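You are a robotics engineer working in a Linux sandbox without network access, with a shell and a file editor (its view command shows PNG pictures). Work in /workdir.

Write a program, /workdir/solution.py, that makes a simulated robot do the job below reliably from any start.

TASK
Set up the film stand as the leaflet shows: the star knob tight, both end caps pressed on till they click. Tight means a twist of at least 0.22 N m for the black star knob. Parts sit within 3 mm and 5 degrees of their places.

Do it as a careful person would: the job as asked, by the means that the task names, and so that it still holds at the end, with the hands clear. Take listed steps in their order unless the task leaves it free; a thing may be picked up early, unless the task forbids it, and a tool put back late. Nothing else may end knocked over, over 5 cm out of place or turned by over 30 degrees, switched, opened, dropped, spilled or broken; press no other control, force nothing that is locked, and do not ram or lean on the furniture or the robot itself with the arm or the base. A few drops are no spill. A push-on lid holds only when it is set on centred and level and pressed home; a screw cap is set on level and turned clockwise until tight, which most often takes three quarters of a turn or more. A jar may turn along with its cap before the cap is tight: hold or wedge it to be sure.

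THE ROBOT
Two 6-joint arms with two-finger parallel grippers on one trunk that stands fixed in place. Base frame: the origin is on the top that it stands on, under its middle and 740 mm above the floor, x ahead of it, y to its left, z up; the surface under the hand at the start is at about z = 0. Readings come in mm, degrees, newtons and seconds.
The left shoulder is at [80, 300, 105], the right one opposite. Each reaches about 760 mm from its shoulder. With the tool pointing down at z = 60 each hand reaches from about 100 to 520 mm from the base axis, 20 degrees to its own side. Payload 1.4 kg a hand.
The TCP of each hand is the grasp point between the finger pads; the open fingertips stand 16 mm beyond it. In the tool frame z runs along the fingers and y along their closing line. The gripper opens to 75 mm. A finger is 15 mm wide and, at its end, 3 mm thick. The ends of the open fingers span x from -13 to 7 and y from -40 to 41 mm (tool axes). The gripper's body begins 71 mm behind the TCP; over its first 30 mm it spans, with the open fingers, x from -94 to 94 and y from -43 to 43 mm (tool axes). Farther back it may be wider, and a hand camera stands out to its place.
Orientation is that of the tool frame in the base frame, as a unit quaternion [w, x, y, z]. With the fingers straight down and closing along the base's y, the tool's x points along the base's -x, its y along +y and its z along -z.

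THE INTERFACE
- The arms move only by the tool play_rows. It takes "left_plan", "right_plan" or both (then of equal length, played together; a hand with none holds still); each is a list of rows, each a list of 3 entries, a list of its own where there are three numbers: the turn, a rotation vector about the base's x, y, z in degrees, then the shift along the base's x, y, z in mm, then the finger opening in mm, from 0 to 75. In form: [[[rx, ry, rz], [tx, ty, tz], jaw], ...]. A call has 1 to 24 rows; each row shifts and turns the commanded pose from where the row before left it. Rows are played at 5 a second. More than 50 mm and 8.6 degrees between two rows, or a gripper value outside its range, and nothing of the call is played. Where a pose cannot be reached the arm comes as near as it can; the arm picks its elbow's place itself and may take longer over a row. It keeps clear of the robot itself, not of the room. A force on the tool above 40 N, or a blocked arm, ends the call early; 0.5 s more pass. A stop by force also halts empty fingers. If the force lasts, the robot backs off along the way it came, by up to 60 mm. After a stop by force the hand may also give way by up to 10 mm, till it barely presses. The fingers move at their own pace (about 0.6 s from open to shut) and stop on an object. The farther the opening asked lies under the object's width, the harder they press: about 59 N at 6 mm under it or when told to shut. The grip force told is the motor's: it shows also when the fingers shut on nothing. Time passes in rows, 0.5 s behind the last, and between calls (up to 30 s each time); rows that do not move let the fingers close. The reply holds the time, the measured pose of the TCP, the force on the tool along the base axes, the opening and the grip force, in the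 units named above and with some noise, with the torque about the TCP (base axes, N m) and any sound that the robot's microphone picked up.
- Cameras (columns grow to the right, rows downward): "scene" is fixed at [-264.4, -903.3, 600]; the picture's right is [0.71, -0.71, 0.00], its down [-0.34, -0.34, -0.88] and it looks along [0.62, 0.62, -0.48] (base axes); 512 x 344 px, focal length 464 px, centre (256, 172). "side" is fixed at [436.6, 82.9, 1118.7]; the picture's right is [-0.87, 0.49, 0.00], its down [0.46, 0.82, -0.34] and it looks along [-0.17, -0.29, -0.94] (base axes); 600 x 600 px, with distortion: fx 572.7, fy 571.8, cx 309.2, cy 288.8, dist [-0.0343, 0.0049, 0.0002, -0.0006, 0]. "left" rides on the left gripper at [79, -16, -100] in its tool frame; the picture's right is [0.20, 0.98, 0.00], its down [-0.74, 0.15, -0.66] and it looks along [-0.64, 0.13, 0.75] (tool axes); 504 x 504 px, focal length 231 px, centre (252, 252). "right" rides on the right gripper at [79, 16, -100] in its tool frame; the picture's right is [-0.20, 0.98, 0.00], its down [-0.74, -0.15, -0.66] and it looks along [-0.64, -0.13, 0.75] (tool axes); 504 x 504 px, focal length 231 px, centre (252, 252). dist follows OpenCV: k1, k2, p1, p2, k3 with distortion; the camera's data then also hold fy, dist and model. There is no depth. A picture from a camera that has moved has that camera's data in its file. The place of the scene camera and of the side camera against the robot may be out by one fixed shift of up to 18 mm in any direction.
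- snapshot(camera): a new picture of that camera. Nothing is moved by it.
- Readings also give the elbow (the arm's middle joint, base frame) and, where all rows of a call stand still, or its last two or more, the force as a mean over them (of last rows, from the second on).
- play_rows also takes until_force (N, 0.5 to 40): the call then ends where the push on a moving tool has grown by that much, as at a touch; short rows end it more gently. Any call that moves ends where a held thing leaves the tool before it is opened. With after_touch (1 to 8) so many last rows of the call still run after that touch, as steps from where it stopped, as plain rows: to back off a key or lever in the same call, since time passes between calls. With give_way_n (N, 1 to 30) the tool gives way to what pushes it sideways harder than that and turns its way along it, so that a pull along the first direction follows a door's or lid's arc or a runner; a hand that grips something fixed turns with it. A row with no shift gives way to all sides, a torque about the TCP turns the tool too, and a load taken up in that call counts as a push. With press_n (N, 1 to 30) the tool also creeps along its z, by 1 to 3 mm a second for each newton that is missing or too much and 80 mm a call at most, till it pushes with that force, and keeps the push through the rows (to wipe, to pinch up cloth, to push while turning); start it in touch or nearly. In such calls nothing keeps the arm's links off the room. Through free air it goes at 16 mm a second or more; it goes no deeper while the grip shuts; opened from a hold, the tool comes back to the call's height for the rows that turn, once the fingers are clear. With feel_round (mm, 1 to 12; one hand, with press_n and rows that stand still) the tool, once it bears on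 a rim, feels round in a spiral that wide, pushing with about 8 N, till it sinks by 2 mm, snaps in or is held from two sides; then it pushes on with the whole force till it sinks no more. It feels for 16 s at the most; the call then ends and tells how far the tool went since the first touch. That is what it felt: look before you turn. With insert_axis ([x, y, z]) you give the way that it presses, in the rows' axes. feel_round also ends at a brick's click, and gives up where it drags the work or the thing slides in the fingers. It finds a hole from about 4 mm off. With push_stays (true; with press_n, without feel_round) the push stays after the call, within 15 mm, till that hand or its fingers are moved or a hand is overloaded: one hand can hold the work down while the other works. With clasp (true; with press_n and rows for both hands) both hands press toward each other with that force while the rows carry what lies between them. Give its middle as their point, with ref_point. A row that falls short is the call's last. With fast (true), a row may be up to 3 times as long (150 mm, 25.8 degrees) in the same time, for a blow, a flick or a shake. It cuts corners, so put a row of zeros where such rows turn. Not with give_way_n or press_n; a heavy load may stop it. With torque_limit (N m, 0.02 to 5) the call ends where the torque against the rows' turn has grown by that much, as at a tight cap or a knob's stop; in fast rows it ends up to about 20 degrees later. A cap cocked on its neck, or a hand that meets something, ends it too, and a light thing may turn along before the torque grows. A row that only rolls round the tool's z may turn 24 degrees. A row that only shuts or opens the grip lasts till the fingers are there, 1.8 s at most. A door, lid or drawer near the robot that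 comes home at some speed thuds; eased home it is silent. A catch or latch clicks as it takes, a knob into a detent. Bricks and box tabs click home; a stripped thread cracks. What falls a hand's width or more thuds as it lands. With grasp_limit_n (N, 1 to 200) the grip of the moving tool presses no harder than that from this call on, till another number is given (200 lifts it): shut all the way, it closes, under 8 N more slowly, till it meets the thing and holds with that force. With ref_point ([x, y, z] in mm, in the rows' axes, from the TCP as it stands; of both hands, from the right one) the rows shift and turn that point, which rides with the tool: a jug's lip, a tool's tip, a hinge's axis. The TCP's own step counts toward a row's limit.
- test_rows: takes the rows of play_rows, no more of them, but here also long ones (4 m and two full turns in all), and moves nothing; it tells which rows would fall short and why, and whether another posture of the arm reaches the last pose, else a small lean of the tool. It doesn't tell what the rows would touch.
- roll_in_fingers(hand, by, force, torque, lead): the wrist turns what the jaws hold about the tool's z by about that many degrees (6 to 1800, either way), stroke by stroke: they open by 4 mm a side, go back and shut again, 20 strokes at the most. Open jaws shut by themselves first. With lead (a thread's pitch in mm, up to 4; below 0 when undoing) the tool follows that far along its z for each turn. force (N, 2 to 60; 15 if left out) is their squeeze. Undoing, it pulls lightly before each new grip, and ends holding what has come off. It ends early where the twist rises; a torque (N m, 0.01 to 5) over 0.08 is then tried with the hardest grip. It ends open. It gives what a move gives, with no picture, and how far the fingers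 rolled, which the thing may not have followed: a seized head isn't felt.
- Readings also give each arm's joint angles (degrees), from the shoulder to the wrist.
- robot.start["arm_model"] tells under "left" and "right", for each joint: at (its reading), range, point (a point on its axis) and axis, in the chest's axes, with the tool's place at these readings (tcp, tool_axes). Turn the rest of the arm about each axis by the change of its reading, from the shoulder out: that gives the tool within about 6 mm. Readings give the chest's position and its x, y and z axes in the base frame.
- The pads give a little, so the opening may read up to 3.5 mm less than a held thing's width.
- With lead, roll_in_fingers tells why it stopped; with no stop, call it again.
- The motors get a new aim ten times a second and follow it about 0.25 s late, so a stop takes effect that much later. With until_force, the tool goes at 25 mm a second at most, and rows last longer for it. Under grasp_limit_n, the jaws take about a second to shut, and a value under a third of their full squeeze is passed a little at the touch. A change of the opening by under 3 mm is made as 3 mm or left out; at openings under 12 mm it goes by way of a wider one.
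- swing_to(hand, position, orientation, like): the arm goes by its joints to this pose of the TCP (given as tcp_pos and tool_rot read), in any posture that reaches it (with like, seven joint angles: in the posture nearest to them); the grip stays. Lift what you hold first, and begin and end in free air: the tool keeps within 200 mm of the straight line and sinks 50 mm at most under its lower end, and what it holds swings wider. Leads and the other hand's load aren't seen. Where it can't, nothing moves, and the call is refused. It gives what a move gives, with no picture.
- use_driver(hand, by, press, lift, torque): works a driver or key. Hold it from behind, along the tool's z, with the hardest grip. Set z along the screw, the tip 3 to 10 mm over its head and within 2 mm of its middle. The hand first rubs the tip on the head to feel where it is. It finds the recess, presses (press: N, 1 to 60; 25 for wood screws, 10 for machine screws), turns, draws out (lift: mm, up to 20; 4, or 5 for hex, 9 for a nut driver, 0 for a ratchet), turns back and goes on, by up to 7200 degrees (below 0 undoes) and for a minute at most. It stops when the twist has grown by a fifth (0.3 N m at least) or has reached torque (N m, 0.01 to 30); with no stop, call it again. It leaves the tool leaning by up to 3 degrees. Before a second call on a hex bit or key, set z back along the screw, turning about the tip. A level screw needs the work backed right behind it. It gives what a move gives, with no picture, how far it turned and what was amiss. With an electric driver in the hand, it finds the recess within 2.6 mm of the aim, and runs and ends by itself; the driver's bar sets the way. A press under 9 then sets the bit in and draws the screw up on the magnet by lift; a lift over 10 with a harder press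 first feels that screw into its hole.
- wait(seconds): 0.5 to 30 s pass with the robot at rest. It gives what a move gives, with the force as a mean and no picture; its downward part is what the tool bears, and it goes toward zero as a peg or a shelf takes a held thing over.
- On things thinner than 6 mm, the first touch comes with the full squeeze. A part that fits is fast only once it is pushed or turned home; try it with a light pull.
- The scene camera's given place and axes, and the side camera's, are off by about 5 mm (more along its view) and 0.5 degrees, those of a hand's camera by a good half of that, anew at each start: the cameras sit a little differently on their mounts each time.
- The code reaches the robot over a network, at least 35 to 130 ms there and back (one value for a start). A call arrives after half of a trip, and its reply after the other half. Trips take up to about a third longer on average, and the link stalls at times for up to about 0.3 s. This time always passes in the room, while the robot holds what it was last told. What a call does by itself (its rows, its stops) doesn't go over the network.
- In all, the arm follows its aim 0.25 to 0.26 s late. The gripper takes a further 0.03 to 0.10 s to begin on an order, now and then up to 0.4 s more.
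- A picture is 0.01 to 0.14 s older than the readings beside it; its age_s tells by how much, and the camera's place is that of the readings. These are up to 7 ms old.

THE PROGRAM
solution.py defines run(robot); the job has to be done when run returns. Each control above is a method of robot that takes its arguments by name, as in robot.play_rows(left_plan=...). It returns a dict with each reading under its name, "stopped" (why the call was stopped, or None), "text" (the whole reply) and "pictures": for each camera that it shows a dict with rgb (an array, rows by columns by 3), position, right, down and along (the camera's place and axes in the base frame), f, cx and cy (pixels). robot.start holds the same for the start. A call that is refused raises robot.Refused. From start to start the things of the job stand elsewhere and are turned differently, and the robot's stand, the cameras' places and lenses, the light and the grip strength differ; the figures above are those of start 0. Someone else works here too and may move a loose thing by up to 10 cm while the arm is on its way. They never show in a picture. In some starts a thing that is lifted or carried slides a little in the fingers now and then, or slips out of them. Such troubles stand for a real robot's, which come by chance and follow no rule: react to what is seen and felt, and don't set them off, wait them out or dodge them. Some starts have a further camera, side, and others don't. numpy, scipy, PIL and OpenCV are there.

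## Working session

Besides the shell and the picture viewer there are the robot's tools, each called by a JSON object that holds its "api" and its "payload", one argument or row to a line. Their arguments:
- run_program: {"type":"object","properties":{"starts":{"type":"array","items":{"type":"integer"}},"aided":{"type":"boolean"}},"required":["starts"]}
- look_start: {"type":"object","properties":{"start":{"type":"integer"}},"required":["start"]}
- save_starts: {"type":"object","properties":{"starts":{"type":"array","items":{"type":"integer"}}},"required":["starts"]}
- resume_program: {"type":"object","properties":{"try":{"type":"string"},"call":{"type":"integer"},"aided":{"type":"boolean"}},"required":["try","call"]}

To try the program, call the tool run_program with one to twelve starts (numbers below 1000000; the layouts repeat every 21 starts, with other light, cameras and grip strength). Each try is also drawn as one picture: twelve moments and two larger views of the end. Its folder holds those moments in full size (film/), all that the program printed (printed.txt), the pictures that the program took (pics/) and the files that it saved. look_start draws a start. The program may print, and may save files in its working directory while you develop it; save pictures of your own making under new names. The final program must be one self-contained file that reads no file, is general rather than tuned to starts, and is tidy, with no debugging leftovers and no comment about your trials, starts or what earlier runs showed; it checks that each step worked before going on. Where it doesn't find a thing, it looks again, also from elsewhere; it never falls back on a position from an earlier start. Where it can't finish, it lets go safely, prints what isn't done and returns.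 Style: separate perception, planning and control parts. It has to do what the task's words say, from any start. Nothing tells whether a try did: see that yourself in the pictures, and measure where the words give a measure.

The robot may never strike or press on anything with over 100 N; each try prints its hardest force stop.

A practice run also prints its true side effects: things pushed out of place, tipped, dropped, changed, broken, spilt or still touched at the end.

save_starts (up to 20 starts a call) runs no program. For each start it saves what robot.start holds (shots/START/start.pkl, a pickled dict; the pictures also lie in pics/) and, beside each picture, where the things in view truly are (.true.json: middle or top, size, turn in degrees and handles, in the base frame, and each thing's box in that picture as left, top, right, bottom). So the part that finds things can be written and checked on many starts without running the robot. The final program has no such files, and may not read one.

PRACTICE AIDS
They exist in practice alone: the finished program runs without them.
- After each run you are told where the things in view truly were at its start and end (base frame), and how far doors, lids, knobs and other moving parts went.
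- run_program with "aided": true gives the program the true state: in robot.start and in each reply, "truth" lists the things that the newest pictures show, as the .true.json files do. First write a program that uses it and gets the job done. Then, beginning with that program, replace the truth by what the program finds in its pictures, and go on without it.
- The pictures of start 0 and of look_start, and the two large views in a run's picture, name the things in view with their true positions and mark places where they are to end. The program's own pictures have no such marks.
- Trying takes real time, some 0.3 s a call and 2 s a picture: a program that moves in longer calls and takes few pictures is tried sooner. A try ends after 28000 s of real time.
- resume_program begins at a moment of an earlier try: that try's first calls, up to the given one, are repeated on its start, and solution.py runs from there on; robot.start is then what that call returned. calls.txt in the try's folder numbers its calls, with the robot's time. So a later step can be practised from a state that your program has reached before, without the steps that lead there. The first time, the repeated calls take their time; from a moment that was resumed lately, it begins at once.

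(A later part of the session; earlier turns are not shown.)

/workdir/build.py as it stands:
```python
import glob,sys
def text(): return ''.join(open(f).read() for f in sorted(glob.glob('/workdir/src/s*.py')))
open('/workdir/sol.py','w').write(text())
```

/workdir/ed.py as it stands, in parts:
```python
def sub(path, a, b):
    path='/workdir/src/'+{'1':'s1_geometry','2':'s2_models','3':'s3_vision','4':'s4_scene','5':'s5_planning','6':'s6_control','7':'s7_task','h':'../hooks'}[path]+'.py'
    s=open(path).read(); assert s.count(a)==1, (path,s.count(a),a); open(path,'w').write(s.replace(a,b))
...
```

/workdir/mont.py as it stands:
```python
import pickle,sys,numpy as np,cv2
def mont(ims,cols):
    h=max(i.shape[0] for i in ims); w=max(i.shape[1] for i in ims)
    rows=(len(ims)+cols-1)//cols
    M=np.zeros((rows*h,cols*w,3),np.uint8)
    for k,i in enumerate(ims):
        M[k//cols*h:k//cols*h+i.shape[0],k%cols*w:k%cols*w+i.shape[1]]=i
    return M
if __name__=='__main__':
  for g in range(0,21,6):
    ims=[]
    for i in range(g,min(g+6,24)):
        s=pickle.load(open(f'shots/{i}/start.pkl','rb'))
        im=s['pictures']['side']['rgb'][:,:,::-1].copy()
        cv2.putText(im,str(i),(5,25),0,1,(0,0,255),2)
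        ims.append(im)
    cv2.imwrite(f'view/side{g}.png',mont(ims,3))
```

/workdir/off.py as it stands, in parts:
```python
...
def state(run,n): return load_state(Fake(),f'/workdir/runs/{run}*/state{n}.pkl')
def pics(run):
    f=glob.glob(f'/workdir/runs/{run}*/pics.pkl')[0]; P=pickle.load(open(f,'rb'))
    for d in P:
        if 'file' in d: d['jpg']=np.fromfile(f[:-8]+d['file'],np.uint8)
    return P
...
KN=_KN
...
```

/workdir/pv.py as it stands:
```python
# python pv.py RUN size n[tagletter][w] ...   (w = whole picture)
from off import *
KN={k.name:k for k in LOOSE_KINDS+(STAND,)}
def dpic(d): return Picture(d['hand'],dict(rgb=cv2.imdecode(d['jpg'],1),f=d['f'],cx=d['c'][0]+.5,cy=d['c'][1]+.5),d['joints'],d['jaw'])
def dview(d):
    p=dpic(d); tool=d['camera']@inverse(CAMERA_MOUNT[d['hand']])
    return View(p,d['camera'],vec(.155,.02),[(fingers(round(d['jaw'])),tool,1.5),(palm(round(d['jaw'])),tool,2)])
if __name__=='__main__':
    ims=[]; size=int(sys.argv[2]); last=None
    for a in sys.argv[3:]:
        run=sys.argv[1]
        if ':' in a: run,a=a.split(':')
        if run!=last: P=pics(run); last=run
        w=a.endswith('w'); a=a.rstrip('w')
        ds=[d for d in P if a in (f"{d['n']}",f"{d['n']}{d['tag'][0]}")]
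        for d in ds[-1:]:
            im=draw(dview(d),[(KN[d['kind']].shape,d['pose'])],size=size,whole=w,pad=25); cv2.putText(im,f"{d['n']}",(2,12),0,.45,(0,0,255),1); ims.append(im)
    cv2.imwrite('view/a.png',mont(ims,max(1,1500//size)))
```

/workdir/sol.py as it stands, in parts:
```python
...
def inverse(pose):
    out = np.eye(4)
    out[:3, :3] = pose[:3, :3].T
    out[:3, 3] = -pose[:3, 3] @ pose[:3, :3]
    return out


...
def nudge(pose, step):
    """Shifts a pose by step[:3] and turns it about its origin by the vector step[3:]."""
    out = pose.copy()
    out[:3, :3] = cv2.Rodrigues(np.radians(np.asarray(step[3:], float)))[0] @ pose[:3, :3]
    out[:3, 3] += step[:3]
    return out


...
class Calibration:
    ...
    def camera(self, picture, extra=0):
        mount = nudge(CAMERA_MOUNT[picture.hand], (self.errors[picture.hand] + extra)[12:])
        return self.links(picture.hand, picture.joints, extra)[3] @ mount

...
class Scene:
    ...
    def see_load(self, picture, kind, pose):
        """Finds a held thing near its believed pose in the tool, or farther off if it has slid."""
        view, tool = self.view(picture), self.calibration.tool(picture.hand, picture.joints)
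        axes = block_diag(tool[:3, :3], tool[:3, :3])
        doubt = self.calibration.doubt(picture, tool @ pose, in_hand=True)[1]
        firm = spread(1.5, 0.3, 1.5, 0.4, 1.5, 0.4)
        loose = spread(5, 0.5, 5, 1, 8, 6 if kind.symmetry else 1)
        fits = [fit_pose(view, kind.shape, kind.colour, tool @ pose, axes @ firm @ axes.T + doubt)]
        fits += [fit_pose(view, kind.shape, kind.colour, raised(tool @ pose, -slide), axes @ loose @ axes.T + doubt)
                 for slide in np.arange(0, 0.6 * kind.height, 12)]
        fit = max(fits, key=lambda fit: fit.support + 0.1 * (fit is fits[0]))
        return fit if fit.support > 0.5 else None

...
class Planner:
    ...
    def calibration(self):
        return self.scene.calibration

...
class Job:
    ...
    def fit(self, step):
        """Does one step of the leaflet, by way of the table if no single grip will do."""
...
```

```bash
cd /workdir; cat src/s3_vision.py; cat t60.py; cat hooks.py
```

```text
# ======================================================================================
# Perception: fitting shapes to pictures
# ======================================================================================

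def sample(image, pixels, method=cv2.INTER_LINEAR):
    """The image's values at a two-dimensional array of pixel positions."""
    return cv2.remap(image, pixels.astype(np.float32), None, method, borderMode=cv2.BORDER_REPLICATE)


LEVELS = np.arange(1024.0)
LIGHT = np.where(LEVELS > 10, ((LEVELS + 14) / 269) ** 2.4, LEVELS / 3295)  # the light that an sRGB level stands for


def colour_cast(rgb):
    """A hand camera's colour cast, judged by the body of the gripper, which it always has in view."""
    cast = LIGHT[np.asarray(rgb)[410:490, 200:300]].mean((0, 1)) / (1, 1, 0.85)
    return cast / cast.prod() ** (1 / 3)


def balanced(rgb, cast):
    """A picture without its colour cast. Clipped channels are filled in from the others, as for a pale colour."""
    image = cv2.LUT(rgb, np.interp(LIGHT[:256, None, None] / cast, LIGHT, LEVELS).astype(np.float32) + 0.1)
    spots = np.nonzero(rgb > 248)[:2]
    values, clipped = image[spots], rgb[spots] > 248
    low = np.where(clipped, values.max(1, keepdims=True), values).min(1, keepdims=True)
    high = np.where(clipped, low, values).max(1, keepdims=True)
    image[spots] = np.maximum(values, clipped * low ** 2 / high)
    return image


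class Picture:
    """A hand camera's picture and how the arm stood for it. Edges are worked out only where they are asked for."""

    def __init__(self, hand, data, joints, jaw, cast=1.0):
        self.hand, self.joints, self.jaw = hand, joints, jaw
        self.raw, self.cast = np.ascontiguousarray(data["rgb"], np.uint8), cast
        self.focal, self.centre = data["f"], vec(data["cx"], data["cy"]) - 0.5
        self.size = vec(*self.raw.shape[1::-1])
        self.masks = {}

    def tones(self):
        """Logarithmic brightness, greenness and warmth."""
        mix = np.float32([[0.3, 0.5, 0.2], [-0.5, 1, -0.5], [0.5, 0, -0.5]])
        return cv2.transform(np.log(balanced(cv2.GaussianBlur(self.raw, (0, 0), 0.8), self.cast) + 4), mix)

    def window(self, pixels):
        """The first pixel and the slices of a window round a two-dimensional array of pixel positions."""
        low = np.clip(pixels.min((0, 1)) - 12, 0, self.size - 4).astype(int)
        high = np.maximum(pixels.max((0, 1)) + 13, low + 4).astype(int)
        return low, np.s_[low[1]:high[1], low[0]:high[0]]

    def slopes(self, window):
        """Gradients of brightness and of two colour differences, against the local brightness."""
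        mix = np.float32([[0.3, 0.5, 0.2], [-0.8, 1.6, -0.8], [0.7, 0, -0.7]])
        image = cv2.GaussianBlur(cv2.transform(balanced(self.raw[window], self.cast), mix), (0, 0), 0.6)
        level = cv2.GaussianBlur(image[..., 0], (0, 0), 6)[..., None] + 40
        return [cv2.Scharr(image, -1, dx, 1 - dx) / (32 * level) for dx in (1, 0)]

    def edge_field(self, window):
        """Edge strength from 0 to 1 as a vector that turns twice as fast as the edge."""
        gx, gy = self.slopes(window)
        doubled = [product @ np.ones(3, np.float32) for product in (gx * gx - gy * gy, 2 * gx * gy)]
        return np.dstack(doubled / (cv2.magnitude(*doubled) + 0.035 ** 2))

    def pixels(self, points):
        """Where points given in the camera's axes appear."""
        return points[..., :2] / np.maximum(points[..., 2:], 1) * self.focal + self.centre

    def rays(self, pixels):
        flat = (pixels - self.centre) / self.focal
        return np.concatenate([flat, np.ones_like(flat[..., :1])], -1)

    def inside(self, pixels, border=3):
        return np.all((pixels > border) & (pixels < self.size - 1 - border), -1)

    def nearest_edges(self, pixels, normals, reach):
        """How far along each normal the best edge lies, and how clear it is from 0 to 1."""
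        steps = np.arange(-reach - 1, reach + 1.01, 0.5)
        line = pixels[:, None] + normals[:, None] * steps[:, None]
        corner, window = self.window(line)
        gx, gy = (sample(slope, line - corner, cv2.INTER_CUBIC) for slope in self.slopes(window))
        nx, ny = normals.T[:, :, None, None]
        across, lengthwise = norm(gx * nx + gy * ny), norm(gx * ny - gy * nx)
        before, here, after = across[:, :-2], across[:, 1:-1], across[:, 2:]
        power = np.maximum(here ** 2 - 3 * lengthwise[:, 1:-1] ** 2, 0)
        clear = (here >= before) * (here >= after) * power / (power + 0.02 ** 2)
        best = (clear * here ** 0.5 * np.exp(-(steps[1:-1] / reach) ** 2)).argmax(1)
        a, b, c, clear = (v[np.arange(len(best)), best] for v in (before, here, after, clear))
        return steps[best + 1] + 0.25 * np.clip((c - a) / (2 * b - a - c + 1e-9), -1, 1), clear


@dataclass
class View:
    """A picture with its camera's place, the colour masks for it and what may hide things in it."""
    picture: Picture
    camera: np.ndarray
    table_tone: np.ndarray
    screens: list = field(default_factory=list)

    def mask(self, colour, window=np.s_[:]):
        """Ones where the picture has a colour."""
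        masks = self.picture.masks
        if not masks:
            masks.update({name: np.packbits(mask, 1) for name, mask in colour_masks(self.picture, self.table_tone)})
        return np.unpackbits(masks[colour], 1, self.picture.raw.shape[1])[window].astype(np.float32)

    def pixels(self, points):
        return self.picture.pixels(apply(inverse(self.camera), points))

    def ground(self, pixels, height):
        """Where the rays through pixels come down to a height."""
        rays = self.picture.rays(pixels) @ self.camera[:3, :3].T
        drop = (height - self.camera[2, 3]) / np.minimum(rays[..., 2:], -0.02)
        return self.camera[:3, 3] + rays * drop

    def open_to(self, points):
        """Which points lie in the picture and are hidden by none of the screens."""
        eye = self.camera[:3, 3]
        shown = self.picture.inside(self.pixels(points))
        for shape, pose, swell in self.screens:
            if shown.any():
                shown[shown] = shape.entry(
                    apply(inverse(pose), eye), (points[shown] - eye) @ pose[:3, :3], swell) > 1
        return shown


class Outline:
    """The edges of a shape as a view would show them, and how they move when it is nudged."""

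    def __init__(self, view, shape, pose, most=160):
        eye = apply(inverse(pose), view.camera[:3, 3])
        edges = shape.edges
        facing = np.einsum("nij,nj->ni", edges[:, 2:], eye - edges[:, 0]) > 0
        bend = (edges[:, 2] * edges[:, 3]).sum(1)
        border = facing[:, 0] != facing[:, 1]
        keep = border | (facing.all(1) & ((bend < 0.6) | (bend > 0.99999)))
        edges, border = edges[keep], border[keep]
        rays = edges[:, 0] - eye
        length = norm(np.cross(rays, edges[:, 1])) / norm(rays) ** 2 * view.picture.focal
        count = np.cumsum(length) // max(2.0, length.sum() / (1.5 * most))
        keep = np.diff(count, prepend=-1) > 0
        edges, border, rays = edges[keep], border[keep], rays[keep]
        entry = shape.entry(eye, rays, -0.25)
        points, outer = apply(pose, edges[:, 0]), border & np.isinf(entry)
        shown = entry > 1
        if shape.smooth:
            shown &= outer | np.all(edges[:, 2] == edges[:, 3], 1)
        keep = shown & view.open_to(points)
        self.share, self.outer = keep.sum() / max(1, shown.sum()), outer[keep]
        edges, rays, points = edges[keep], rays[keep], points[keep]
        facing = np.einsum("nij,nj->ni", edges[:, 2:], rays) < 0
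        self.on_top = self.outer & np.any(facing & (edges[:, 2:] @ pose[2, :3] > 0.7), 1)
        normals = np.cross(rays, edges[:, 1])
        normals *= np.where((normals * edges[:, 2:].sum(1)).sum(1) < 0, -1, 1)[:, None]
        normals = (normals @ pose[:3, :3].T @ view.camera[:3, :3])[:, :2]
        self.normals = normals / (norm(normals)[:, None] + 1e-9)
        self.points, self.pixels = points, view.pixels(points)
        arms = points - pose[:3, 3]
        moves = [np.broadcast_to(axis, arms.shape) for axis in np.eye(3)]
        moves += [np.radians(np.cross(axis, arms)) for axis in np.eye(3)]
        self.motion = np.stack([view.pixels(points + move * 0.01) - self.pixels for move in moves], -1) * 100

    def scores(self, view, steps, colour, blur):
        """How well edges and colour agree with the outline after each of the steps."""
        pixels = self.pixels + np.einsum("nik,sk->sni", self.motion, steps)
        corner, window = view.picture.window(pixels)
        edges, mask = (cv2.GaussianBlur(image, (0, 0), blur)
                       for image in (view.picture.edge_field(window), view.mask(colour, window)))
        (nx, ny), step, pixels = self.normals.T, self.normals * (1.5 + blur / 2), pixels - corner
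        doubled = sample(edges, pixels)
        score = doubled[..., 0] * (nx * nx - ny * ny) + doubled[..., 1] * 2 * nx * ny
        score += self.outer * (sample(mask, pixels - step) - 0.7 * sample(mask, pixels + step))
        return score.mean(1)


@dataclass
class Fit:
    """A shape's pose in one view.

    Support is the share of its outline that the picture confirms. Tint is the share that has its colour,
    all round or else along its top: the sides of a pale thing may take on the table's tone.
    """
    pose: np.ndarray
    cov: np.ndarray
    support: float = 0.0
    tint: float = 0.0
    share: float = 0.0
    count: int = 0

    @property
    def quality(self):
        return self.support * min(1.0, self.tint / 0.55)


def search_pose(view, shape, colour, pose, cov):
    """Draws poses from the prior and narrows in on those that match the picture best."""
    random = np.random.default_rng(0)
    weights, step, scatter = np.linalg.inv(cov), np.zeros(6), cov
    for _ in range(6):
        outline = Outline(view, shape, nudge(pose, step), most=70)
        if len(outline.pixels) < 8:
            break
        wander = np.sqrt(np.einsum("nik,kl,nil->n", outline.motion, scatter, outline.motion).mean())
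        if wander < 0.9:
            break
        trials = random.standard_normal((900 if wander > 5 else 300, 6)) @ np.linalg.cholesky(scatter).T * 1.4
        trials[0] = 0
        scores = outline.scores(view, trials, colour, np.clip(wander / 4, 0.7, 3))
        scores -= 0.006 * np.einsum("si,ij,sj->s", trials + step, weights, trials + step)
        best = trials[np.argsort(-scores)[:12]]
        scatter = 0.5 * np.cov(best.T) + 0.12 * scatter
        step = step + best[0]
    return step


def fit_pose(view, shape, colour, pose, cov, search=True):
    """The most likely pose of a shape, given a prior pose, its covariance and the view."""
    step = np.r_[search_pose(view, shape, colour, pose, cov) if search else np.zeros(6), 0]
    prior = block_diag(np.linalg.inv(cov), 1 / 0.15 ** 2)
    for reach in (2.5, 2.0, 1.5, 1.5):
        outline = Outline(view, shape, nudge(pose, step[:6]))
        if len(outline.pixels) < 8:
            return Fit(pose, cov)
        offsets, clear = view.picture.nearest_edges(outline.pixels, outline.normals, reach)
        slopes = np.c_[np.einsum("ni,nik->nk", outline.normals, outline.motion), outline.outer]
        offsets, change = offsets - step[6] * outline.outer, np.zeros(7)
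        for scale in (reach / 2, reach / 3, reach / 4):
            weights = clear / (1 + ((offsets - slopes @ change) / scale) ** 2) ** 2 / 0.4 ** 2
            information = slopes.T @ (slopes * weights[:, None]) + prior
            change = np.linalg.solve(information, slopes.T @ (weights * offsets) - prior @ step)
        step += change
    agreed = (np.abs(offsets - slopes @ change) < 0.8) & (clear > 0.35)
    tints = sample(view.mask(colour), (outline.pixels - 2 * outline.normals)[None])[0]
    tint = max(tints[part].sum() / max(3, part.sum()) for part in (outline.outer, outline.on_top))
    return Fit(nudge(pose, step[:6]), np.linalg.inv(information)[:6, :6],
               agreed.mean(), tint, outline.share, len(agreed))


def colour_masks(picture, table_tone):
    """Each colour's name and its pixels, judged against the table's tone so that the light drops out."""
    level, green, warm = cv2.split(picture.tones() - np.float32([0, *table_tone]))
    like_table = (np.abs(green) < 0.05) & (np.abs(warm) < 0.09)
    light = level - np.percentile(level[like_table] if like_table.sum() > 2000 else level, 70)
    yield "table", like_table & (light > -1.0)
    yield "blue", (warm < -0.2) & (green < 0.15)
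    yield "red", (green < -0.24) & (warm > 0.07)
    yield "yellow", (warm > 0.3) & (green > 0.08) & (green > warm - 0.33)
    yield "brown", (warm > 0.15) & (green < warm - 0.19) & (green > -0.22) & (green < 0.12)
    yield "green", (green > 0.2) & (warm < 0.15) & (light > -1.8)
    yield "black", light < -0.85
    yield "dusky", (light < -0.6) & (np.abs(green) < 0.16) & (np.abs(warm - 0.1) < 0.2) | (light < -1.6)
    yield "paper", (green < -0.06) & (green > -0.25) & (np.abs(warm) < 0.25) & (light > -0.3)
    yield "pale", (green < -0.04) & (green > -0.25) & (warm > -0.25) & (warm < 0.12) & (light > -0.9)
from off import *
from pv import dpic
import os
runs=sorted(os.path.basename(d) for d in glob.glob('runs/04[56]_*')+glob.glob('runs/051_*') if os.path.exists(d+'/pics.pkl'))
part=int(sys.argv[1]); out=[]
for run in runs[part::2]:
    P=pics(run); sts=sorted(int(f.split('state')[-1][:-4]) for f in glob.glob(f'runs/{run}/state*.pkl'))
    prev=None; lastn=-1
    for d in P:
        if d['tag']!='load':
            if d['kind']!='film stand': prev=None
            continue
        if d['n']==lastn: continue
        lastn=d['n']; kind=KN[d['kind']]
        import contextlib
        J,_=state(run,max([s for s in sts if s<=d['n']])); S=J.scene; p=dpic(d)
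        tool=S.calibration.tool(p.hand,p.joints); cam=S.calibration.camera(p)
        seen=inverse(tool)@cam@inverse(d['camera'])@d['pose']
        if prev is not None:
            view=S.view(p); pose=prev
            axes=block_diag(tool[:3,:3],tool[:3,:3]); doubt=S.calibration.doubt(p,tool@pose,in_hand=True)[1]
            firm=spread(1.5,.3,1.5,.4,1.5,.4); loose=spread(5,.5,5,1,8,6 if kind.symmetry else 1)
            f=fit_pose(view,kind.shape,kind.colour,tool@pose,axes@firm@axes.T+doubt)
            l=max([fit_pose(view,kind.shape,kind.colour,raised(tool@pose,-s),axes@loose@axes.T+doubt) for s in np.arange(0,.6*kind.height,12)],key=lambda f:f.support)
            st=difference(inverse(tool)@l.pose,inverse(tool)@f.pose)
            if l.support-f.support>0.06 or f.support<0.6: print(run,d['n'],kind.name,f'firm {f.support:.2f} n{f.count} loose {l.support:.2f} n{l.count}',st.round(1),flush=True)
            out.append(f.support)
        else: prev=seen
print(len(out),np.percentile(out,[1,2,5,50]))


# ---- development hooks
import pickle as _pk, time as _t, traceback as _tb
np.set_printoptions(suppress=True, precision=2, linewidth=200)
_F = None; _PICS = []; _R = {}
def L(*a):
    print(f"[{_R.get('n',0)} {_R.get('t',0):.0f}s]", *a, file=_F, flush=True)
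class _Robot:
    def __init__(s, r): s.r, s.start, s.Refused = r, r.start, r.Refused; _R['n'] = 0
    def __getattr__(s, n):
        def f(**k):
            r = getattr(s.r, n)(**k); _R['n'] += 1; _R['t'] = r.get('time_s', _R.get('t', 0))
            if 'truth' in r: _R['truth'] = r['truth']
            if n == 'play_rows':
                h = 'left' if 'left_plan' in k else 'right'; rows = k[h + '_plan']
                odd = [l[:150] for l in r['text'].split('\n') if not l.startswith(('time_s', 'left_', 'right_', 'chest', 'truth')) and 'joints allow' not in l]
                o = {a: b for a, b in k.items() if 'plan' not in a and a != 'insert_axis'}
                if odd or o or _R.get('v'): L('ODD' if odd else '  ', h[0], len(rows), np.sum([x[1] for x in rows], 0).round(1), o, r[h + '_tcp_pos'], 'F', r[h + '_ft_force'], 'M', r[h + '_moment'], 'w', r[h + '_gripper_width'], odd)
            return r
        return f
def _wrap(cls, name, after):
    old = getattr(cls, name)
    def f(self, *a, **k):
        r = old(self, *a, **k); after(self, r, *a, **k); return r
    setattr(cls, name, f)
Picture.rgb = property(lambda p: balanced(p.raw, p.cast))
def _keep(tag, picture, view, thing_kind, pose, fit=None):
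    if not _R.get('live'): return
    if not hasattr(picture, 'file'): _R['k'] = _R.get('k', 0) + 1; picture.file = f"b{_R['k']}.png"; cv2.imwrite(picture.file, picture.rgb.clip(0, 255).round().astype(np.uint8))
    _PICS.append(dict(n=_R.get('n', 0), tag=tag, hand=picture.hand, file=picture.file, f=picture.focal, c=picture.centre, joints=picture.joints, jaw=picture.jaw, camera=view, kind=thing_kind.name, pose=pose))
def _obs(S, r, p, t, *a, **k):
    _keep('obs', p, S.calibration.camera(p), t.kind, r.pose if r else t.pose, r)
    if S.wall: L('obs', t.kind.name, r and f's{r.support:.2f} sh{r.share:.2f} {r.pose[:3, 3].round(1)}', t.place.round(1))
_wrap(Scene, 'observe', _obs)
def _sl(S, r, p, kind, pose):
    T = S.calibration.tool(p.hand, p.joints); _keep('load', p, S.calibration.camera(p), kind, r.pose if r else T @ pose)
    if r: L('load', kind.name, f's{r.support:.2f} sh{r.share:.2f}', 'shift', difference(inverse(T) @ r.pose, pose).round(1), 'at', apply(inverse(S.stand.pose), r.pose[:3, 3]))
    else: L('load NOT SEEN')
_wrap(Scene, 'see_load', _sl)
def _ck(S, r, p, t, cov, h=0):
    if cov[2, 2] > 4:
        _keep('check', p, S.calibration.camera(p), t.kind, r.pose if r else t.pose); L('seat', h, t.kind.name, r and f's{r.support:.2f} sh{r.share:.2f} n{r.count} {(r.pose[:3, 3] - t.place).round(1)}')
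    elif r and r.share > .7 and (r.support < .5 or norm(r.pose[:3, 3] - t.place) > 4):
        _keep('review', p, S.calibration.camera(p), t.kind, r.pose); L('review', t.kind.name, f's{r.support:.2f} tint{r.tint:.2f} {(r.pose[:3, 3] - t.place).round(1)}')
_wrap(Scene, 'check', _ck)
_wrap(Scene, 'lose', lambda S, r, t, w: L('LOSE', t.kind.name, w))
def _fp(S, r, fresh, *a, **k):
    L('parts', len(S.things), [k.name for k in S.missing()], *(f'| {t.kind.name} {t.middle.round()} a{t.angle:.0f}{"!" * bool(t.askew)} q{t.quality:.2f} {_tr(t)}' for t in r if len(r) < 5))
    for t in r[:2]:
        for p in fresh[-2:]: _keep('found', p, S.calibration.camera(p), t.kind, t.pose)
_wrap(Scene, 'reconsider', lambda S, r, t, P: (L('parts', len(S.things), [k.name for k in S.missing()], *(f'| {x.kind.name} {x.middle.round()} a{x.angle:.0f}{"!" * bool(x.askew)} q{x.quality:.2f} {_tr(x)}' for x in S.things[-1:] if x.kind is t.kind and t not in S.phantoms), '| again'), [_keep('found', p, S.calibration.camera(p), t.kind, (t if t in S.phantoms else S.things[-1]).pose) for p in P]))
def _tr(t):
    x = true_of(t.kind, t.middle); return f"TRUE {x['centre']} a{x['tilt']}" if x else ''
_wrap(Scene, 'find_parts', _fp)
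def _la(J, r, *a):
    if r: _keep('look', r, J.calibration.camera(r), STAND, J.scene.stand.pose); L('look', r.hand, r.joints.round())
_wrap(Job, 'look', _la)
_oi = Job.inspect
def _insp(J, t): save_state(J, 'inspect', kind=t.kind.name, index=J.scene.things.index(t)); _oi(J, t); save_state(J, 'inspected', truth=true_of(t.kind, t.middle), kind=t.kind.name)
Job.inspect = _insp
_wrap(Planner, 'next_transfer', lambda P, r, t, s=None: L('PLAN', r and f'{r.thing.kind.name} {r.thing.place} {r.hand} tilt {angle_between(r.place.pose[:3, 2], -UP):.0f} cost {r.cost:.1f} lift {r.place.away[2]:.0f}/{r.seat.rise:.0f} back {norm(r.pick.away[:2]):.0f} skew {r.grip.skew} from {r.thing.angle:.0f}deg/tool {angle_between(r.pick.pose[:3, 2], -UP):.0f}' + ('' if r.seat is s else f' PARK {r.seat.pose[:3, 3]} at {angle_between(r.seat.pose[:3, 2], UP):.0f}deg')))
_wrap(Planner, 'drag', lambda P, r, t: L('PLAN drag', t.kind.name, t.middle.round(), r and (r.hand, r.move.round(), round(angle_between(r.touch.pose[:3, 2], -UP)))))
_wrap(Arm, 'grip', lambda A, r, jaw, **k: jaw == 0 and L('grip', A.width))
_wrap(Job, 'sunk', lambda J, r, a, s, seated: L('sunk', round(r, 1), difference(a.tool, seated)[:2]))
_si = Setback.__init__
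Setback.__init__ = lambda s, *a: (_si(s, *a), L('SETBACK', *a))[0]
_KN = {k.name: k for k in LOOSE_KINDS + (STAND, LEAFLET)}
def save_state(J, tag, **extra):
    S = J.scene; C = S.calibration
    T = [S.stand, S.leaflet] + S.things + [a.load.thing for a in J.arms.values() if a.load]
    T += [t for t in C.things if t not in T]
    d = dict(T=[(t.kind.name, t.pose, t.quality, t.fitted, t.stay, t.askew) for t in T], n=len(S.things), tracked=[T.index(t) for t in C.things], cov=C.cov, errors=C.errors, traces=S.traces,
             casts={h: a.cast for h, a in J.arms.items()}, tones=S.tones, wall=S.wall, bare=np.packbits(S.bare), arms={h: (a.mount, a.jaw, a.load and (T.index(a.load.thing), a.load.pose, a.load.width), a.reading, a.width, {k: a.lens[k] for k in ('f', 'cx', 'cy')}) for h, a in J.arms.items()}, extra=extra)
    _pk.dump(d, open(f"state{_R['n']}.pkl", 'wb')); L('STATE', tag)
def load_state(robot, path, n=None):
    import glob; d = _pk.load(open(glob.glob(path)[0], 'rb')); init = Arm.__init__
    def fake(a, robot, hand, cal):
        a.robot, a.hand, a.calibration, a.clicked = robot, hand, cal, False; a.mount, a.jaw, a.load, a.reading, a.width, a.lens = d['arms'][hand]
        a.cast = d.get('casts', {}).get(hand, 1.0); a.lens['rgb'] = np.zeros((504, 504, 3), np.uint8); a.joints = solve_joints(hand, a.reading)
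        if robot.start and 'left_tcp_pos' in robot.start: a.read(robot.start)
    Arm.__init__ = fake; J = Job(robot); Arm.__init__ = init; S = J.scene; C = S.calibration
    T = [Thing(_KN[n], *x) for n, *x in d['T']]; S.stand, S.leaflet, S.things = T[0], T[1], T[2:2 + d['n']]
    C.things, C.cov, C.errors = [T[i] for i in d['tracked']], d['cov'], d['errors']; S.tones, S.wall, S.traces = d['tones'], d['wall'], d['traces']
    if len(C.errors['left']) == 15:
        C.errors = {h: np.insert(e, [9] * 3, 0) for h, e in C.errors.items()}; at = [9] * 3 + [24] * 3; C.cov = np.insert(np.insert(C.cov, at, 0, 0), at, 0, 1)
    S.cells = np.stack(np.meshgrid(np.arange(-150, 950, 5.0), np.arange(-900, 900, 5.0), [0.0], indexing="ij"), -1)[:, :, 0]
    S.bare = np.unpackbits(d['bare'])[:S.cells[..., 0].size].reshape(S.cells.shape[:2]).astype(bool)
    for a in J.arms.values():
        if a.load: a.load = Load(T[a.load[0]], a.load[1], a.width)
    J.planner.choose_rests()
    _R['n'] = n or int(path.split('state')[-1][:-4])
    return J, d['extra']
def go_on(robot, path):
    J, _ = load_state(robot, path); k = sum(t.fitted for t in J.scene.things)
    for step in STEPS[k:]: J.insist(step)
    J.withdraw()
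_wrap(Job, 'survey', lambda J, r: save_state(J, 'survey'))
_wrap(Job, 'fit', lambda J, r, s: save_state(J, 'fitted ' + s.kind.name))
_wrap(Job, 'take', lambda J, r, w: save_state(J, 'taken ' + w.thing.kind.name))
_wrap(Job, 'recover', lambda J, r: save_state(J, 'recovered'))
_run = run
def run(robot):
    global _F
    _F = open('log.txt', 'w'); t = _t.time(); _PICS.clear(); _R['live'] = 1
    try: _run(_Robot(robot))
    except Exception: L(_tb.format_exc()); print(_tb.format_exc()[-150:])
    _pk.dump(_PICS, open('pics.pkl', 'wb')); import resource; L('real', round(_t.time() - t), 'cpu', round(_t.process_time()), 'MB', resource.getrusage(0).ru_maxrss // 1024); _F.close()
# ---- deliberate drops for testing the recovery
_rng = np.random.default_rng(1)
def inject(choose):
    """choose(kind) -> fraction of the carry at which to open the fingers, or None"""
    send, above = Arm.send, Job.carry
    def go_above(J, arm, option):
        _R['drop'] = choose(arm.load.thing.kind)
        _R['goal'] = (shift(option.away) @ option.pose)[:3, 3]
        try: above(J, arm, option)
        finally: _R['drop'] = None
    def f(arm, rows, **o):
        if _R.get('drop') and arm.load:
            at = arm.tool[:3, 3] + np.cumsum([r[1] for r in rows], 0); near = np.flatnonzero(norm((at - _R['goal'])[:, :2]) < _R['drop'])
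            if len(near):
                k = min(max(near[0] - 1, 0), 17); _R['drop'] = None; L('DROP', arm.load.thing.kind.name, at[k].round())
                rows = rows[:k] + [[a, b, min(75, arm.width + 22)] for a, b, _ in (rows[k:] + [[[0, 0, 0], [0, 0, 0], 0]] * 3)[:3]] + [[[0, 0, 0], [0, 0, 0], 0]] * 4
        send(arm, rows, **o)
    Arm.send, Job.carry = f, go_above
def true_of(kind, where):
    T = [t for t in _R.get('truth') or [] if t['name'] == kind.name]
    return min(T, key=lambda t: norm(np.subtract(t['centre'], where)[:2]), default=None)
```

```bash
cd /workdir; cat ed.py; python - <<'E'
from ed import *
sub('4',"fit = max(fits, key=lambda fit: fit.support + 0.1 * (fit is fits[0]))","fit = max(fits, key=lambda fit: fit.support * (1.3 if fit is fits[0] else 1))")
E
python build.py; (python -W ignore t60.py 0 > /tmp/a0.txt & python -W ignore t60.py 1 > /tmp/a1.txt; wait); cat /tmp/a0.txt /tmp/a1.txt; grep -h "slid\b\|slid in" runs/04[0-9]*/log.txt runs/05*/log.txt | head -20; grep -l "slid in\|not sit" runs/0[45]*/log.txt
```

```text
def sub(path, a, b):
    path='/workdir/src/'+{'1':'s1_geometry','2':'s2_models','3':'s3_vision','4':'s4_scene','5':'s5_planning','6':'s6_control','7':'s7_task','h':'../hooks'}[path]+'.py'
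    s=open(path).read(); assert s.count(a)==1, (path,s.count(a),a); open(path,'w').write(s.replace(a,b))
def between(path, a, b, new):
    p='/workdir/src/'+{'1':'s1_geometry','2':'s2_models','3':'s3_vision','4':'s4_scene','5':'s5_planning','6':'s6_control','7':'s7_task','h':'../hooks'}[path]+'.py'
    s=open(p).read(); assert s.count(a)==1,(s.count(a),a); i=s.index(a); j=len(s) if b is None else s.index(b,i+1); open(p,'w').write(s[:i]+new+s[j:])
045_start149 62 white guide roller firm 0.74 n88 loose 0.82 n89 [-0.9  0.3  2.5  0.2  0.9  0.1]
045_start149 320 white guide roller firm 0.73 n79 loose 0.80 n83 [-0.5  0.3  1.9  0.5  2.   0. ]
045_start151 266 white guide roller firm 0.70 n99 loose 0.78 n96 [-0.2  0.1  0.3 -0.3 -0.8  0.1]
045_start151 268 white guide roller firm 0.73 n97 loose 0.82 n97 [-1.1  0.4  4.2  0.6  2.5 -0.1]
045_start151 289 white guide roller firm 0.75 n102 loose 0.82 n99 [-1.   0.3  3.7  0.4  2.1 -0. ]
045_start154 150 steel pressure ring firm 0.68 n111 loose 0.77 n113 [ 0.1 -0.  -0.2 -0.5  0.3  0.2]
045_start156 165 steel pressure ring firm 0.66 n107 loose 0.73 n106 [-0.3  0.1  0.3 -1.1  0.   0.2]
045_start156 419 white guide roller firm 0.69 n87 loose 0.79 n85 [-1.1  0.3  3.1  0.2  1.3  0. ]
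045_start156 421 white guide roller firm 0.74 n86 loose 0.83 n88 [-1.2  0.3  3.   0.3  1.2  0.1]
046_start158 283 white guide roller firm 0.80 n84 loose 0.94 n83 [ 0.6 -0.2 -1.8 -0.1 -1.9 -0. ]
046_start158 348 green end cap firm 0.83 n18 loose 0.94 n18 [-0.2  0.   0.4  0.  -0.2 -0. ]
046_start160 272 white guide roller firm 0.82 n98 loose 0.89 n93 [ 2.1 -0.2 -2.5  0.5  9.2 -0.5]
046_start160 348 tie bar firm 0.65 n159 loose 0.78 n163 [ 5.6  0.1 -3.1  0.9 -2.9 -0.7]
046_start160 410 green end cap firm 0.85 n20 loose 0.95 n21 [-0.5  0.2  0.7  0.1  0.7 -0. ]
046_start164 63 white guide roller firm 0.78 n83 loose 0.85 n84 [ 0.4  0.1 -1.4 -0.1 -1.5  0.1]
046_start164 291 white guide roller firm 0.75 n89 loose 0.82 n87 [-1.5 -0.1  4.2 -1.4  1.7  0.2]
046_start166 62 white guide roller firm 0.62 n90 loose 0.68 n85 [-4.3 -0.3  2.7  0.7 -1.5 -0.1]
051_start301 158 steel pressure ring firm 0.72 n114 loose 0.81 n114 [-0.1  0.1  0.2 -1.3  0.   0.2]
051_start301 333 tie bar firm 0.61 n153 loose 0.69 n153 [-0.6  0.7  0.4 -1.8 -0.3 -0.6]
051_start303 500 green end cap firm 0.88 n26 loose 1.00 n22 [-0.6 -0.6  5.3  0.1  9.2  0. ]
051_start307 290 white guide roller firm 0.77 n100 loose 0.86 n92 [ 2.  -0.2 -2.8  0.5  8.3 -0.4]
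051_start309 360 white guide roller firm 0.73 n98 loose 0.80 n95 [-0.9  0.4  3.   0.2  1.3 -0. ]
051_start311 294 white guide roller firm 0.79 n89 loose 0.85 n88 [-0.2 -0.   0.4 -0.2  0.1 -0. ]
557 [0.64 0.66 0.69 0.84]
045_start150 152 steel pressure ring firm 0.70 n108 loose 0.77 n111 [ 0.5  0.1 -0.8  0.2  1.3 -0. ]
045_start152 118 black film roll firm 0.58 n122 loose 0.59 n122 [ 0.  -0.1  0.1  0.3  0.1  0. ]
045_start152 155 yellow core plug firm 0.64 n151 loose 0.70 n150 [-0.3  0.1  0.4  0.  -1.1  0.1]
045_start152 157 yellow core plug firm 0.64 n152 loose 0.72 n151 [-0.2  0.   0.4 -0.  -1.2  0.1]
045_start157 376 white guide roller firm 0.73 n100 loose 0.85 n95 [ 1.2  0.1 -0.7 -0.6  8.8  0.4]
045_start157 433 white guide roller firm 0.71 n95 loose 0.80 n98 [ 0.   0.1  0.2 -0.4  0.7  0.3]
046_start159 285 white guide roller firm 0.76 n92 loose 0.83 n87 [-0.5  0.1  1.4  0.3  1.1 -0. ]
046_start161 169 steel pressure ring firm 0.70 n103 loose 0.79 n104 [ 0.1 -0.  -0.1 -1.1  0.7  0.2]
046_start161 171 steel pressure ring firm 0.75 n103 loose 0.88 n107 [ 0.6  0.2 -0.9 -0.3  0.7  0.1]
046_start163 194 black star knob firm 0.74 n62 loose 0.80 n61 [-0.8  0.3  0.8 -0.6 -0.8 -0.3]
046_start163 198 black star knob firm 0.71 n63 loose 0.79 n61 [-0.3  0.1  0.3 -0.4 -0.2 -0.4]
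051_start300 308 tie bar firm 0.74 n160 loose 0.82 n159 [-0.5 -0.   0.8 -1.2 -0.5 -0.1]
051_start302 177 steel pressure ring firm 0.66 n104 loose 0.78 n101 [ 1.1 -0.1 -1.5 -0.4  2.1  0.1]
051_start302 356 tie bar firm 0.70 n154 loose 0.83 n154 [ 0.4  0.1  0.1 -0.4 -0.9 -0. ]
051_start304 307 white guide roller firm 0.74 n101 loose 0.83 n94 [ 1.5  0.6 -2.3 -0.8  6.2  0.9]
051_start304 349 white guide roller firm 0.68 n101 loose 0.85 n129 [-1.1  0.1  0.1 -0.4 -7.   0.3]
051_start304 366 white guide roller firm 0.80 n92 loose 0.88 n82 [ 3.   0.7 -2.6 -2.2 15.   1.9]
051_start304 368 white guide roller firm 0.66 n92 loose 0.73 n91 [ 0.  -0.1  0.1  0.3  0.6 -0.2]
051_start304 389 tie bar firm 0.61 n157 loose 0.71 n155 [-0.9  0.1  1.5 -1.3 -0.8  0.2]
051_start308 365 tie bar firm 0.68 n131 loose 0.76 n132 [ 1.5  0.2 -2.1  2.1  0.2 -0.9]
538 [0.64 0.66 0.7  0.84]
[165 239s] SETBACK the black star knob has slid in the fingers
runs/041_start81/log.txt
runs/045_start157/log.txt
runs/046_start158/log.txt
runs/046_start160/log.txt
runs/051_start304/log.txt
```

```bash
cd /workdir; grep -B6 -A8 "slid in" runs/046_start158/log.txt | cut -c1-200; grep -B4 -A4 "not sit\|slid in" runs/041_start81/log.txt | cut -c1-200; cat off.py; ls runs/046_start158/*.pkl
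```

```text
[157 229s] PLAN black star knob [ 455.63 -112.38    0.  ] left tilt 32 cost 5.8 lift 25/25 back 0 skew 0 from 0deg/tool 32
[159 233s] obs black star knob s0.84 sh1.00 [ 456.1 -112.9    1.1] [ 456.1 -112.8    0.9]
[161 235s] obs black star knob s0.72 sh1.00 [ 456.2 -113.4    1.7] [ 456.  -113.     1.2]
[162 236s]    l 4 [ -1.   -1.2 -14. ] {'until_force': 12} [453.3, -109.4, 27.6] F [2.7, -3.2, 1.6] M [0.04, 0.03, -0.01] w 59.4 []
[163 238s] grip 40.7
[165 239s] load black star knob s0.80 sh0.71 shift [-7.9  0.6  4.6 -0.2 -4.  -0.8] at [  92.49 -363.25   53.91]
[165 239s] SETBACK the black star knob has slid in the fingers
[166 242s]    l 10 [ 0.7 -0.1 32.2] {'until_force': 15} [455.2, -109.9, 112.1] F [-3.3, 4.0, -2.4] M [0.0, -0.01, -0.02] w 40.7 []
[167 242s] load black star knob s0.68 sh0.71 shift [ 0.3  0.3 -0.4  0.   1.3  0. ] at [  92.05 -361.92   86.11]
[169 248s] load black star knob s0.77 sh0.70 shift [-0.1  0.1  0.3  0.1 -0.6 -0. ] at [-142.07 -283.4    29.09]
[171 251s]    l 4 [-0.4 -0.9 -9.7] {'until_force': 8} [223.3, -30.3, 25.7] F [0.3, -0.1, 1.4] M [0.07, 0.0, 0.02] w 40.7 []
[173 254s] STATE recovered
[173 254s] PLAN black star knob [230.31 -40.78   0.  ] left tilt 8 cost 2.7 lift 25/25 back 0 skew 0 from 0deg/tool 8
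[175 256s] obs black star knob s0.82 sh1.00 [226.1 -31.4  -0.1] [226.2 -31.4  -0.1]
[175 256s] review roller holder s0.82 tint0.95 [-5.1  0.7  2.9]
[277 465s] load black star knob s0.60 sh0.73 shift [-2.2  0.4  0.5 -0.2 -1.   0.2] at [  43.97 -399.83   54.51]
[277 465s] STATE taken black star knob
[279 470s] load black star knob s0.61 sh0.75 shift [-2.4  0.7  0.9 -0.1 -1.   0.2] at [ 28.85 -14.3  149.25]
[281 472s] load NOT SEEN
[281 472s] SETBACK the black star knob does not sit well in the fingers
[282 474s]    l 4 [ 0.1  0.1 40. ] {'until_force': 15} [368.6, 292.7, 203.3] F [-0.9, 0.7, -2.3] M [-0.01, 0.0, -0.01] w 40.7 []
[283 474s] load black star knob s0.61 sh0.75 shift [-2.3  0.6  0.9 -0.1 -1.1  0.1] at [ -0.04  56.39 181.35]
[285 480s] load black star knob s0.64 sh0.73 shift [-0.7  0.2  0.7 -0.1 -0.7  0. ] at [-198.7  -305.49   31.9 ]
[287 483s]    l 4 [-0.4  0.1 -9.9] {'until_force': 8} [162.7, -63.9, 23.7] F [-0.6, 0.9, 2.3] M [0.07, 0.01, 0.02] w 40.7 []
# offline helpers with hooks: load states and pictures
import build, sys, glob, pickle, io
src=open('/workdir/sol.py').read()+open('/workdir/hooks.py').read()
exec(compile(src,'sol+hooks','exec'),globals())
_F=sys.stdout
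from mont import mont
class Fake: start=None; Refused=Exception
def state(run,n): return load_state(Fake(),f'/workdir/runs/{run}*/state{n}.pkl')
def pics(run):
    f=glob.glob(f'/workdir/runs/{run}*/pics.pkl')[0]; P=pickle.load(open(f,'rb'))
    for d in P:
        if 'file' in d: d['jpg']=np.fromfile(f[:-8]+d['file'],np.uint8)
    return P
def pic(run,n):
    d=next(d for d in pics(run) if d['n']==n)
    return Picture(d['hand'],dict(rgb=cv2.imdecode(d['jpg'],1),f=d['f'],cx=d['c'][0]+.5,cy=d['c'][1]+.5),d['joints'],d['jaw'])
def draw(view,items,pad=14,size=600,whole=False):
    os_=[Outline(view,s,p,most=300) for s,p in items]; px=np.vstack([o.pixels for o in os_])
    if len(px)==0 or whole: lo,hi=np.zeros(2,int),np.array([503,503])
    else: lo=np.maximum(px.min(0)-pad,0).astype(int); hi=np.minimum(px.max(0)+pad,503).astype(int)
    k=size/max(hi-lo)
    c=cv2.resize((255*(view.picture.rgb[lo[1]:hi[1],lo[0]:hi[0],::-1]/255.)**.75).astype(np.uint8),None,fx=k,fy=k,interpolation=cv2.INTER_CUBIC)
    for o in os_:
        for p,ou in zip(o.pixels,o.outer): cv2.circle(c,tuple((((p-lo+.5)*k-.5)*16).astype(int).tolist()),14,(255,0,255) if ou else (255,255,0),-1,cv2.LINE_AA,4)
    return c
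KN=_KN
import json
def raw_pics(run,J,lo=1,hi=10**6,jaw=10):
    out=[]
    for f in sorted(glob.glob(f'/workdir/runs/{run}*/pics/*_[lr]*.json')):
        n=int(f.split('/')[-1][:3]); hand=f.split('_')[-1][:-5]
        if not lo<=n<=hi: continue
        d=json.load(open(f)); d['rgb']=cv2.imread(f[:-4]+'png')[...,::-1]; a=J.arms[hand]
        p=Picture(hand,d,solve_joints(hand,camera_of(d)@inverse(a.mount)),jaw,a.cast); p.n=n; out.append(p)
    return out
runs/046_start158/pics.pkl
runs/046_start158/state102.pkl
runs/046_start158/state115.pkl
runs/046_start158/state123.pkl
runs/046_start158/state136.pkl
runs/046_start158/state144.pkl
runs/046_start158/state157.pkl
runs/046_start158/state173.pkl
runs/046_start158/state181.pkl
runs/046_start158/state271.pkl
runs/046_start158/state279.pkl
runs/046_start158/state292.pkl
runs/046_start158/state300.pkl
runs/046_start158/state313.pkl
runs/046_start158/state321.pkl
runs/046_start158/state334.pkl
runs/046_start158/state342.pkl
runs/046_start158/state356.pkl
runs/046_start158/state364.pkl
runs/046_start158/state382.pkl
runs/046_start158/state383.pkl
runs/046_start158/state52.pkl
runs/046_start158/state60.pkl
runs/046_start158/state73.pkl
runs/046_start158/state81.pkl
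runs/046_start158/state94.pkl
```

```bash
cd /workdir; cat > t61.py <<'E'
from off import *
from pv import dpic
run='046_start158'; P=pics(run); J,_=state(run,157); S=J.scene
d=next(d for d in P if d['n']==165 and d['tag']=='load'); p=dpic(d); kind=KN[d['kind']]
tool=S.calibration.tool(p.hand,p.joints); cam=S.calibration.camera(p)
seen=inverse(tool)@cam@inverse(d['camera'])@d['pose']
S.things=[t for t in S.things if t.kind is not kind]
for sh in ([-7.9,.6,4.6,-.2,-4,-.8],[-4,0,2,0,0,0],[5,0,0,0,0,0],[0,0,6,0,0,0],[0,0,12,0,0,0],[3,0,3,0,0,0]):
    prior=nudge(seen,-np.array(sh,float)); print(sh); f=S.see_load(p,kind,prior)
E
python -W ignore t61.py
```

```text
[-7.9, 0.6, 4.6, -0.2, -4, -0.8]
[157 0s] load black star knob s0.63 sh0.74 shift [-3.1  0.3 -1.   0.1 -0.6 -0.1] at [  87.2  -358.78   56.64]
[-4, 0, 2, 0, 0, 0]
[157 0s] load black star knob s0.77 sh0.71 shift [-3.  -0.   0.7 -0.1  0.8  0.1] at [  91.46 -362.35   55.06]
[5, 0, 0, 0, 0, 0]
[157 0s] load black star knob s0.70 sh0.71 shift [ 3.9  0.3  1.3 -0.1 -1.2  0.1] at [  94.01 -364.3    54.07]
[0, 0, 6, 0, 0, 0]
[157 0s] load black star knob s0.78 sh0.72 shift [ 1.1  0.   4.6 -0.2  0.7  0.1] at [  91.38 -362.21   55.15]
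[0, 0, 12, 0, 0, 0]
[157 0s] load black star knob s0.79 sh0.70 shift [-0.1  0.3 12.1 -0.6 -0.  -0.4] at [  92.88 -363.29   54.5 ]
[3, 0, 3, 0, 0, 0]
[157 0s] load black star knob s0.71 sh0.73 shift [ 2.8  0.1  3.2 -0.1 -0.5  0.1] at [  92.87 -363.5    54.53]
```

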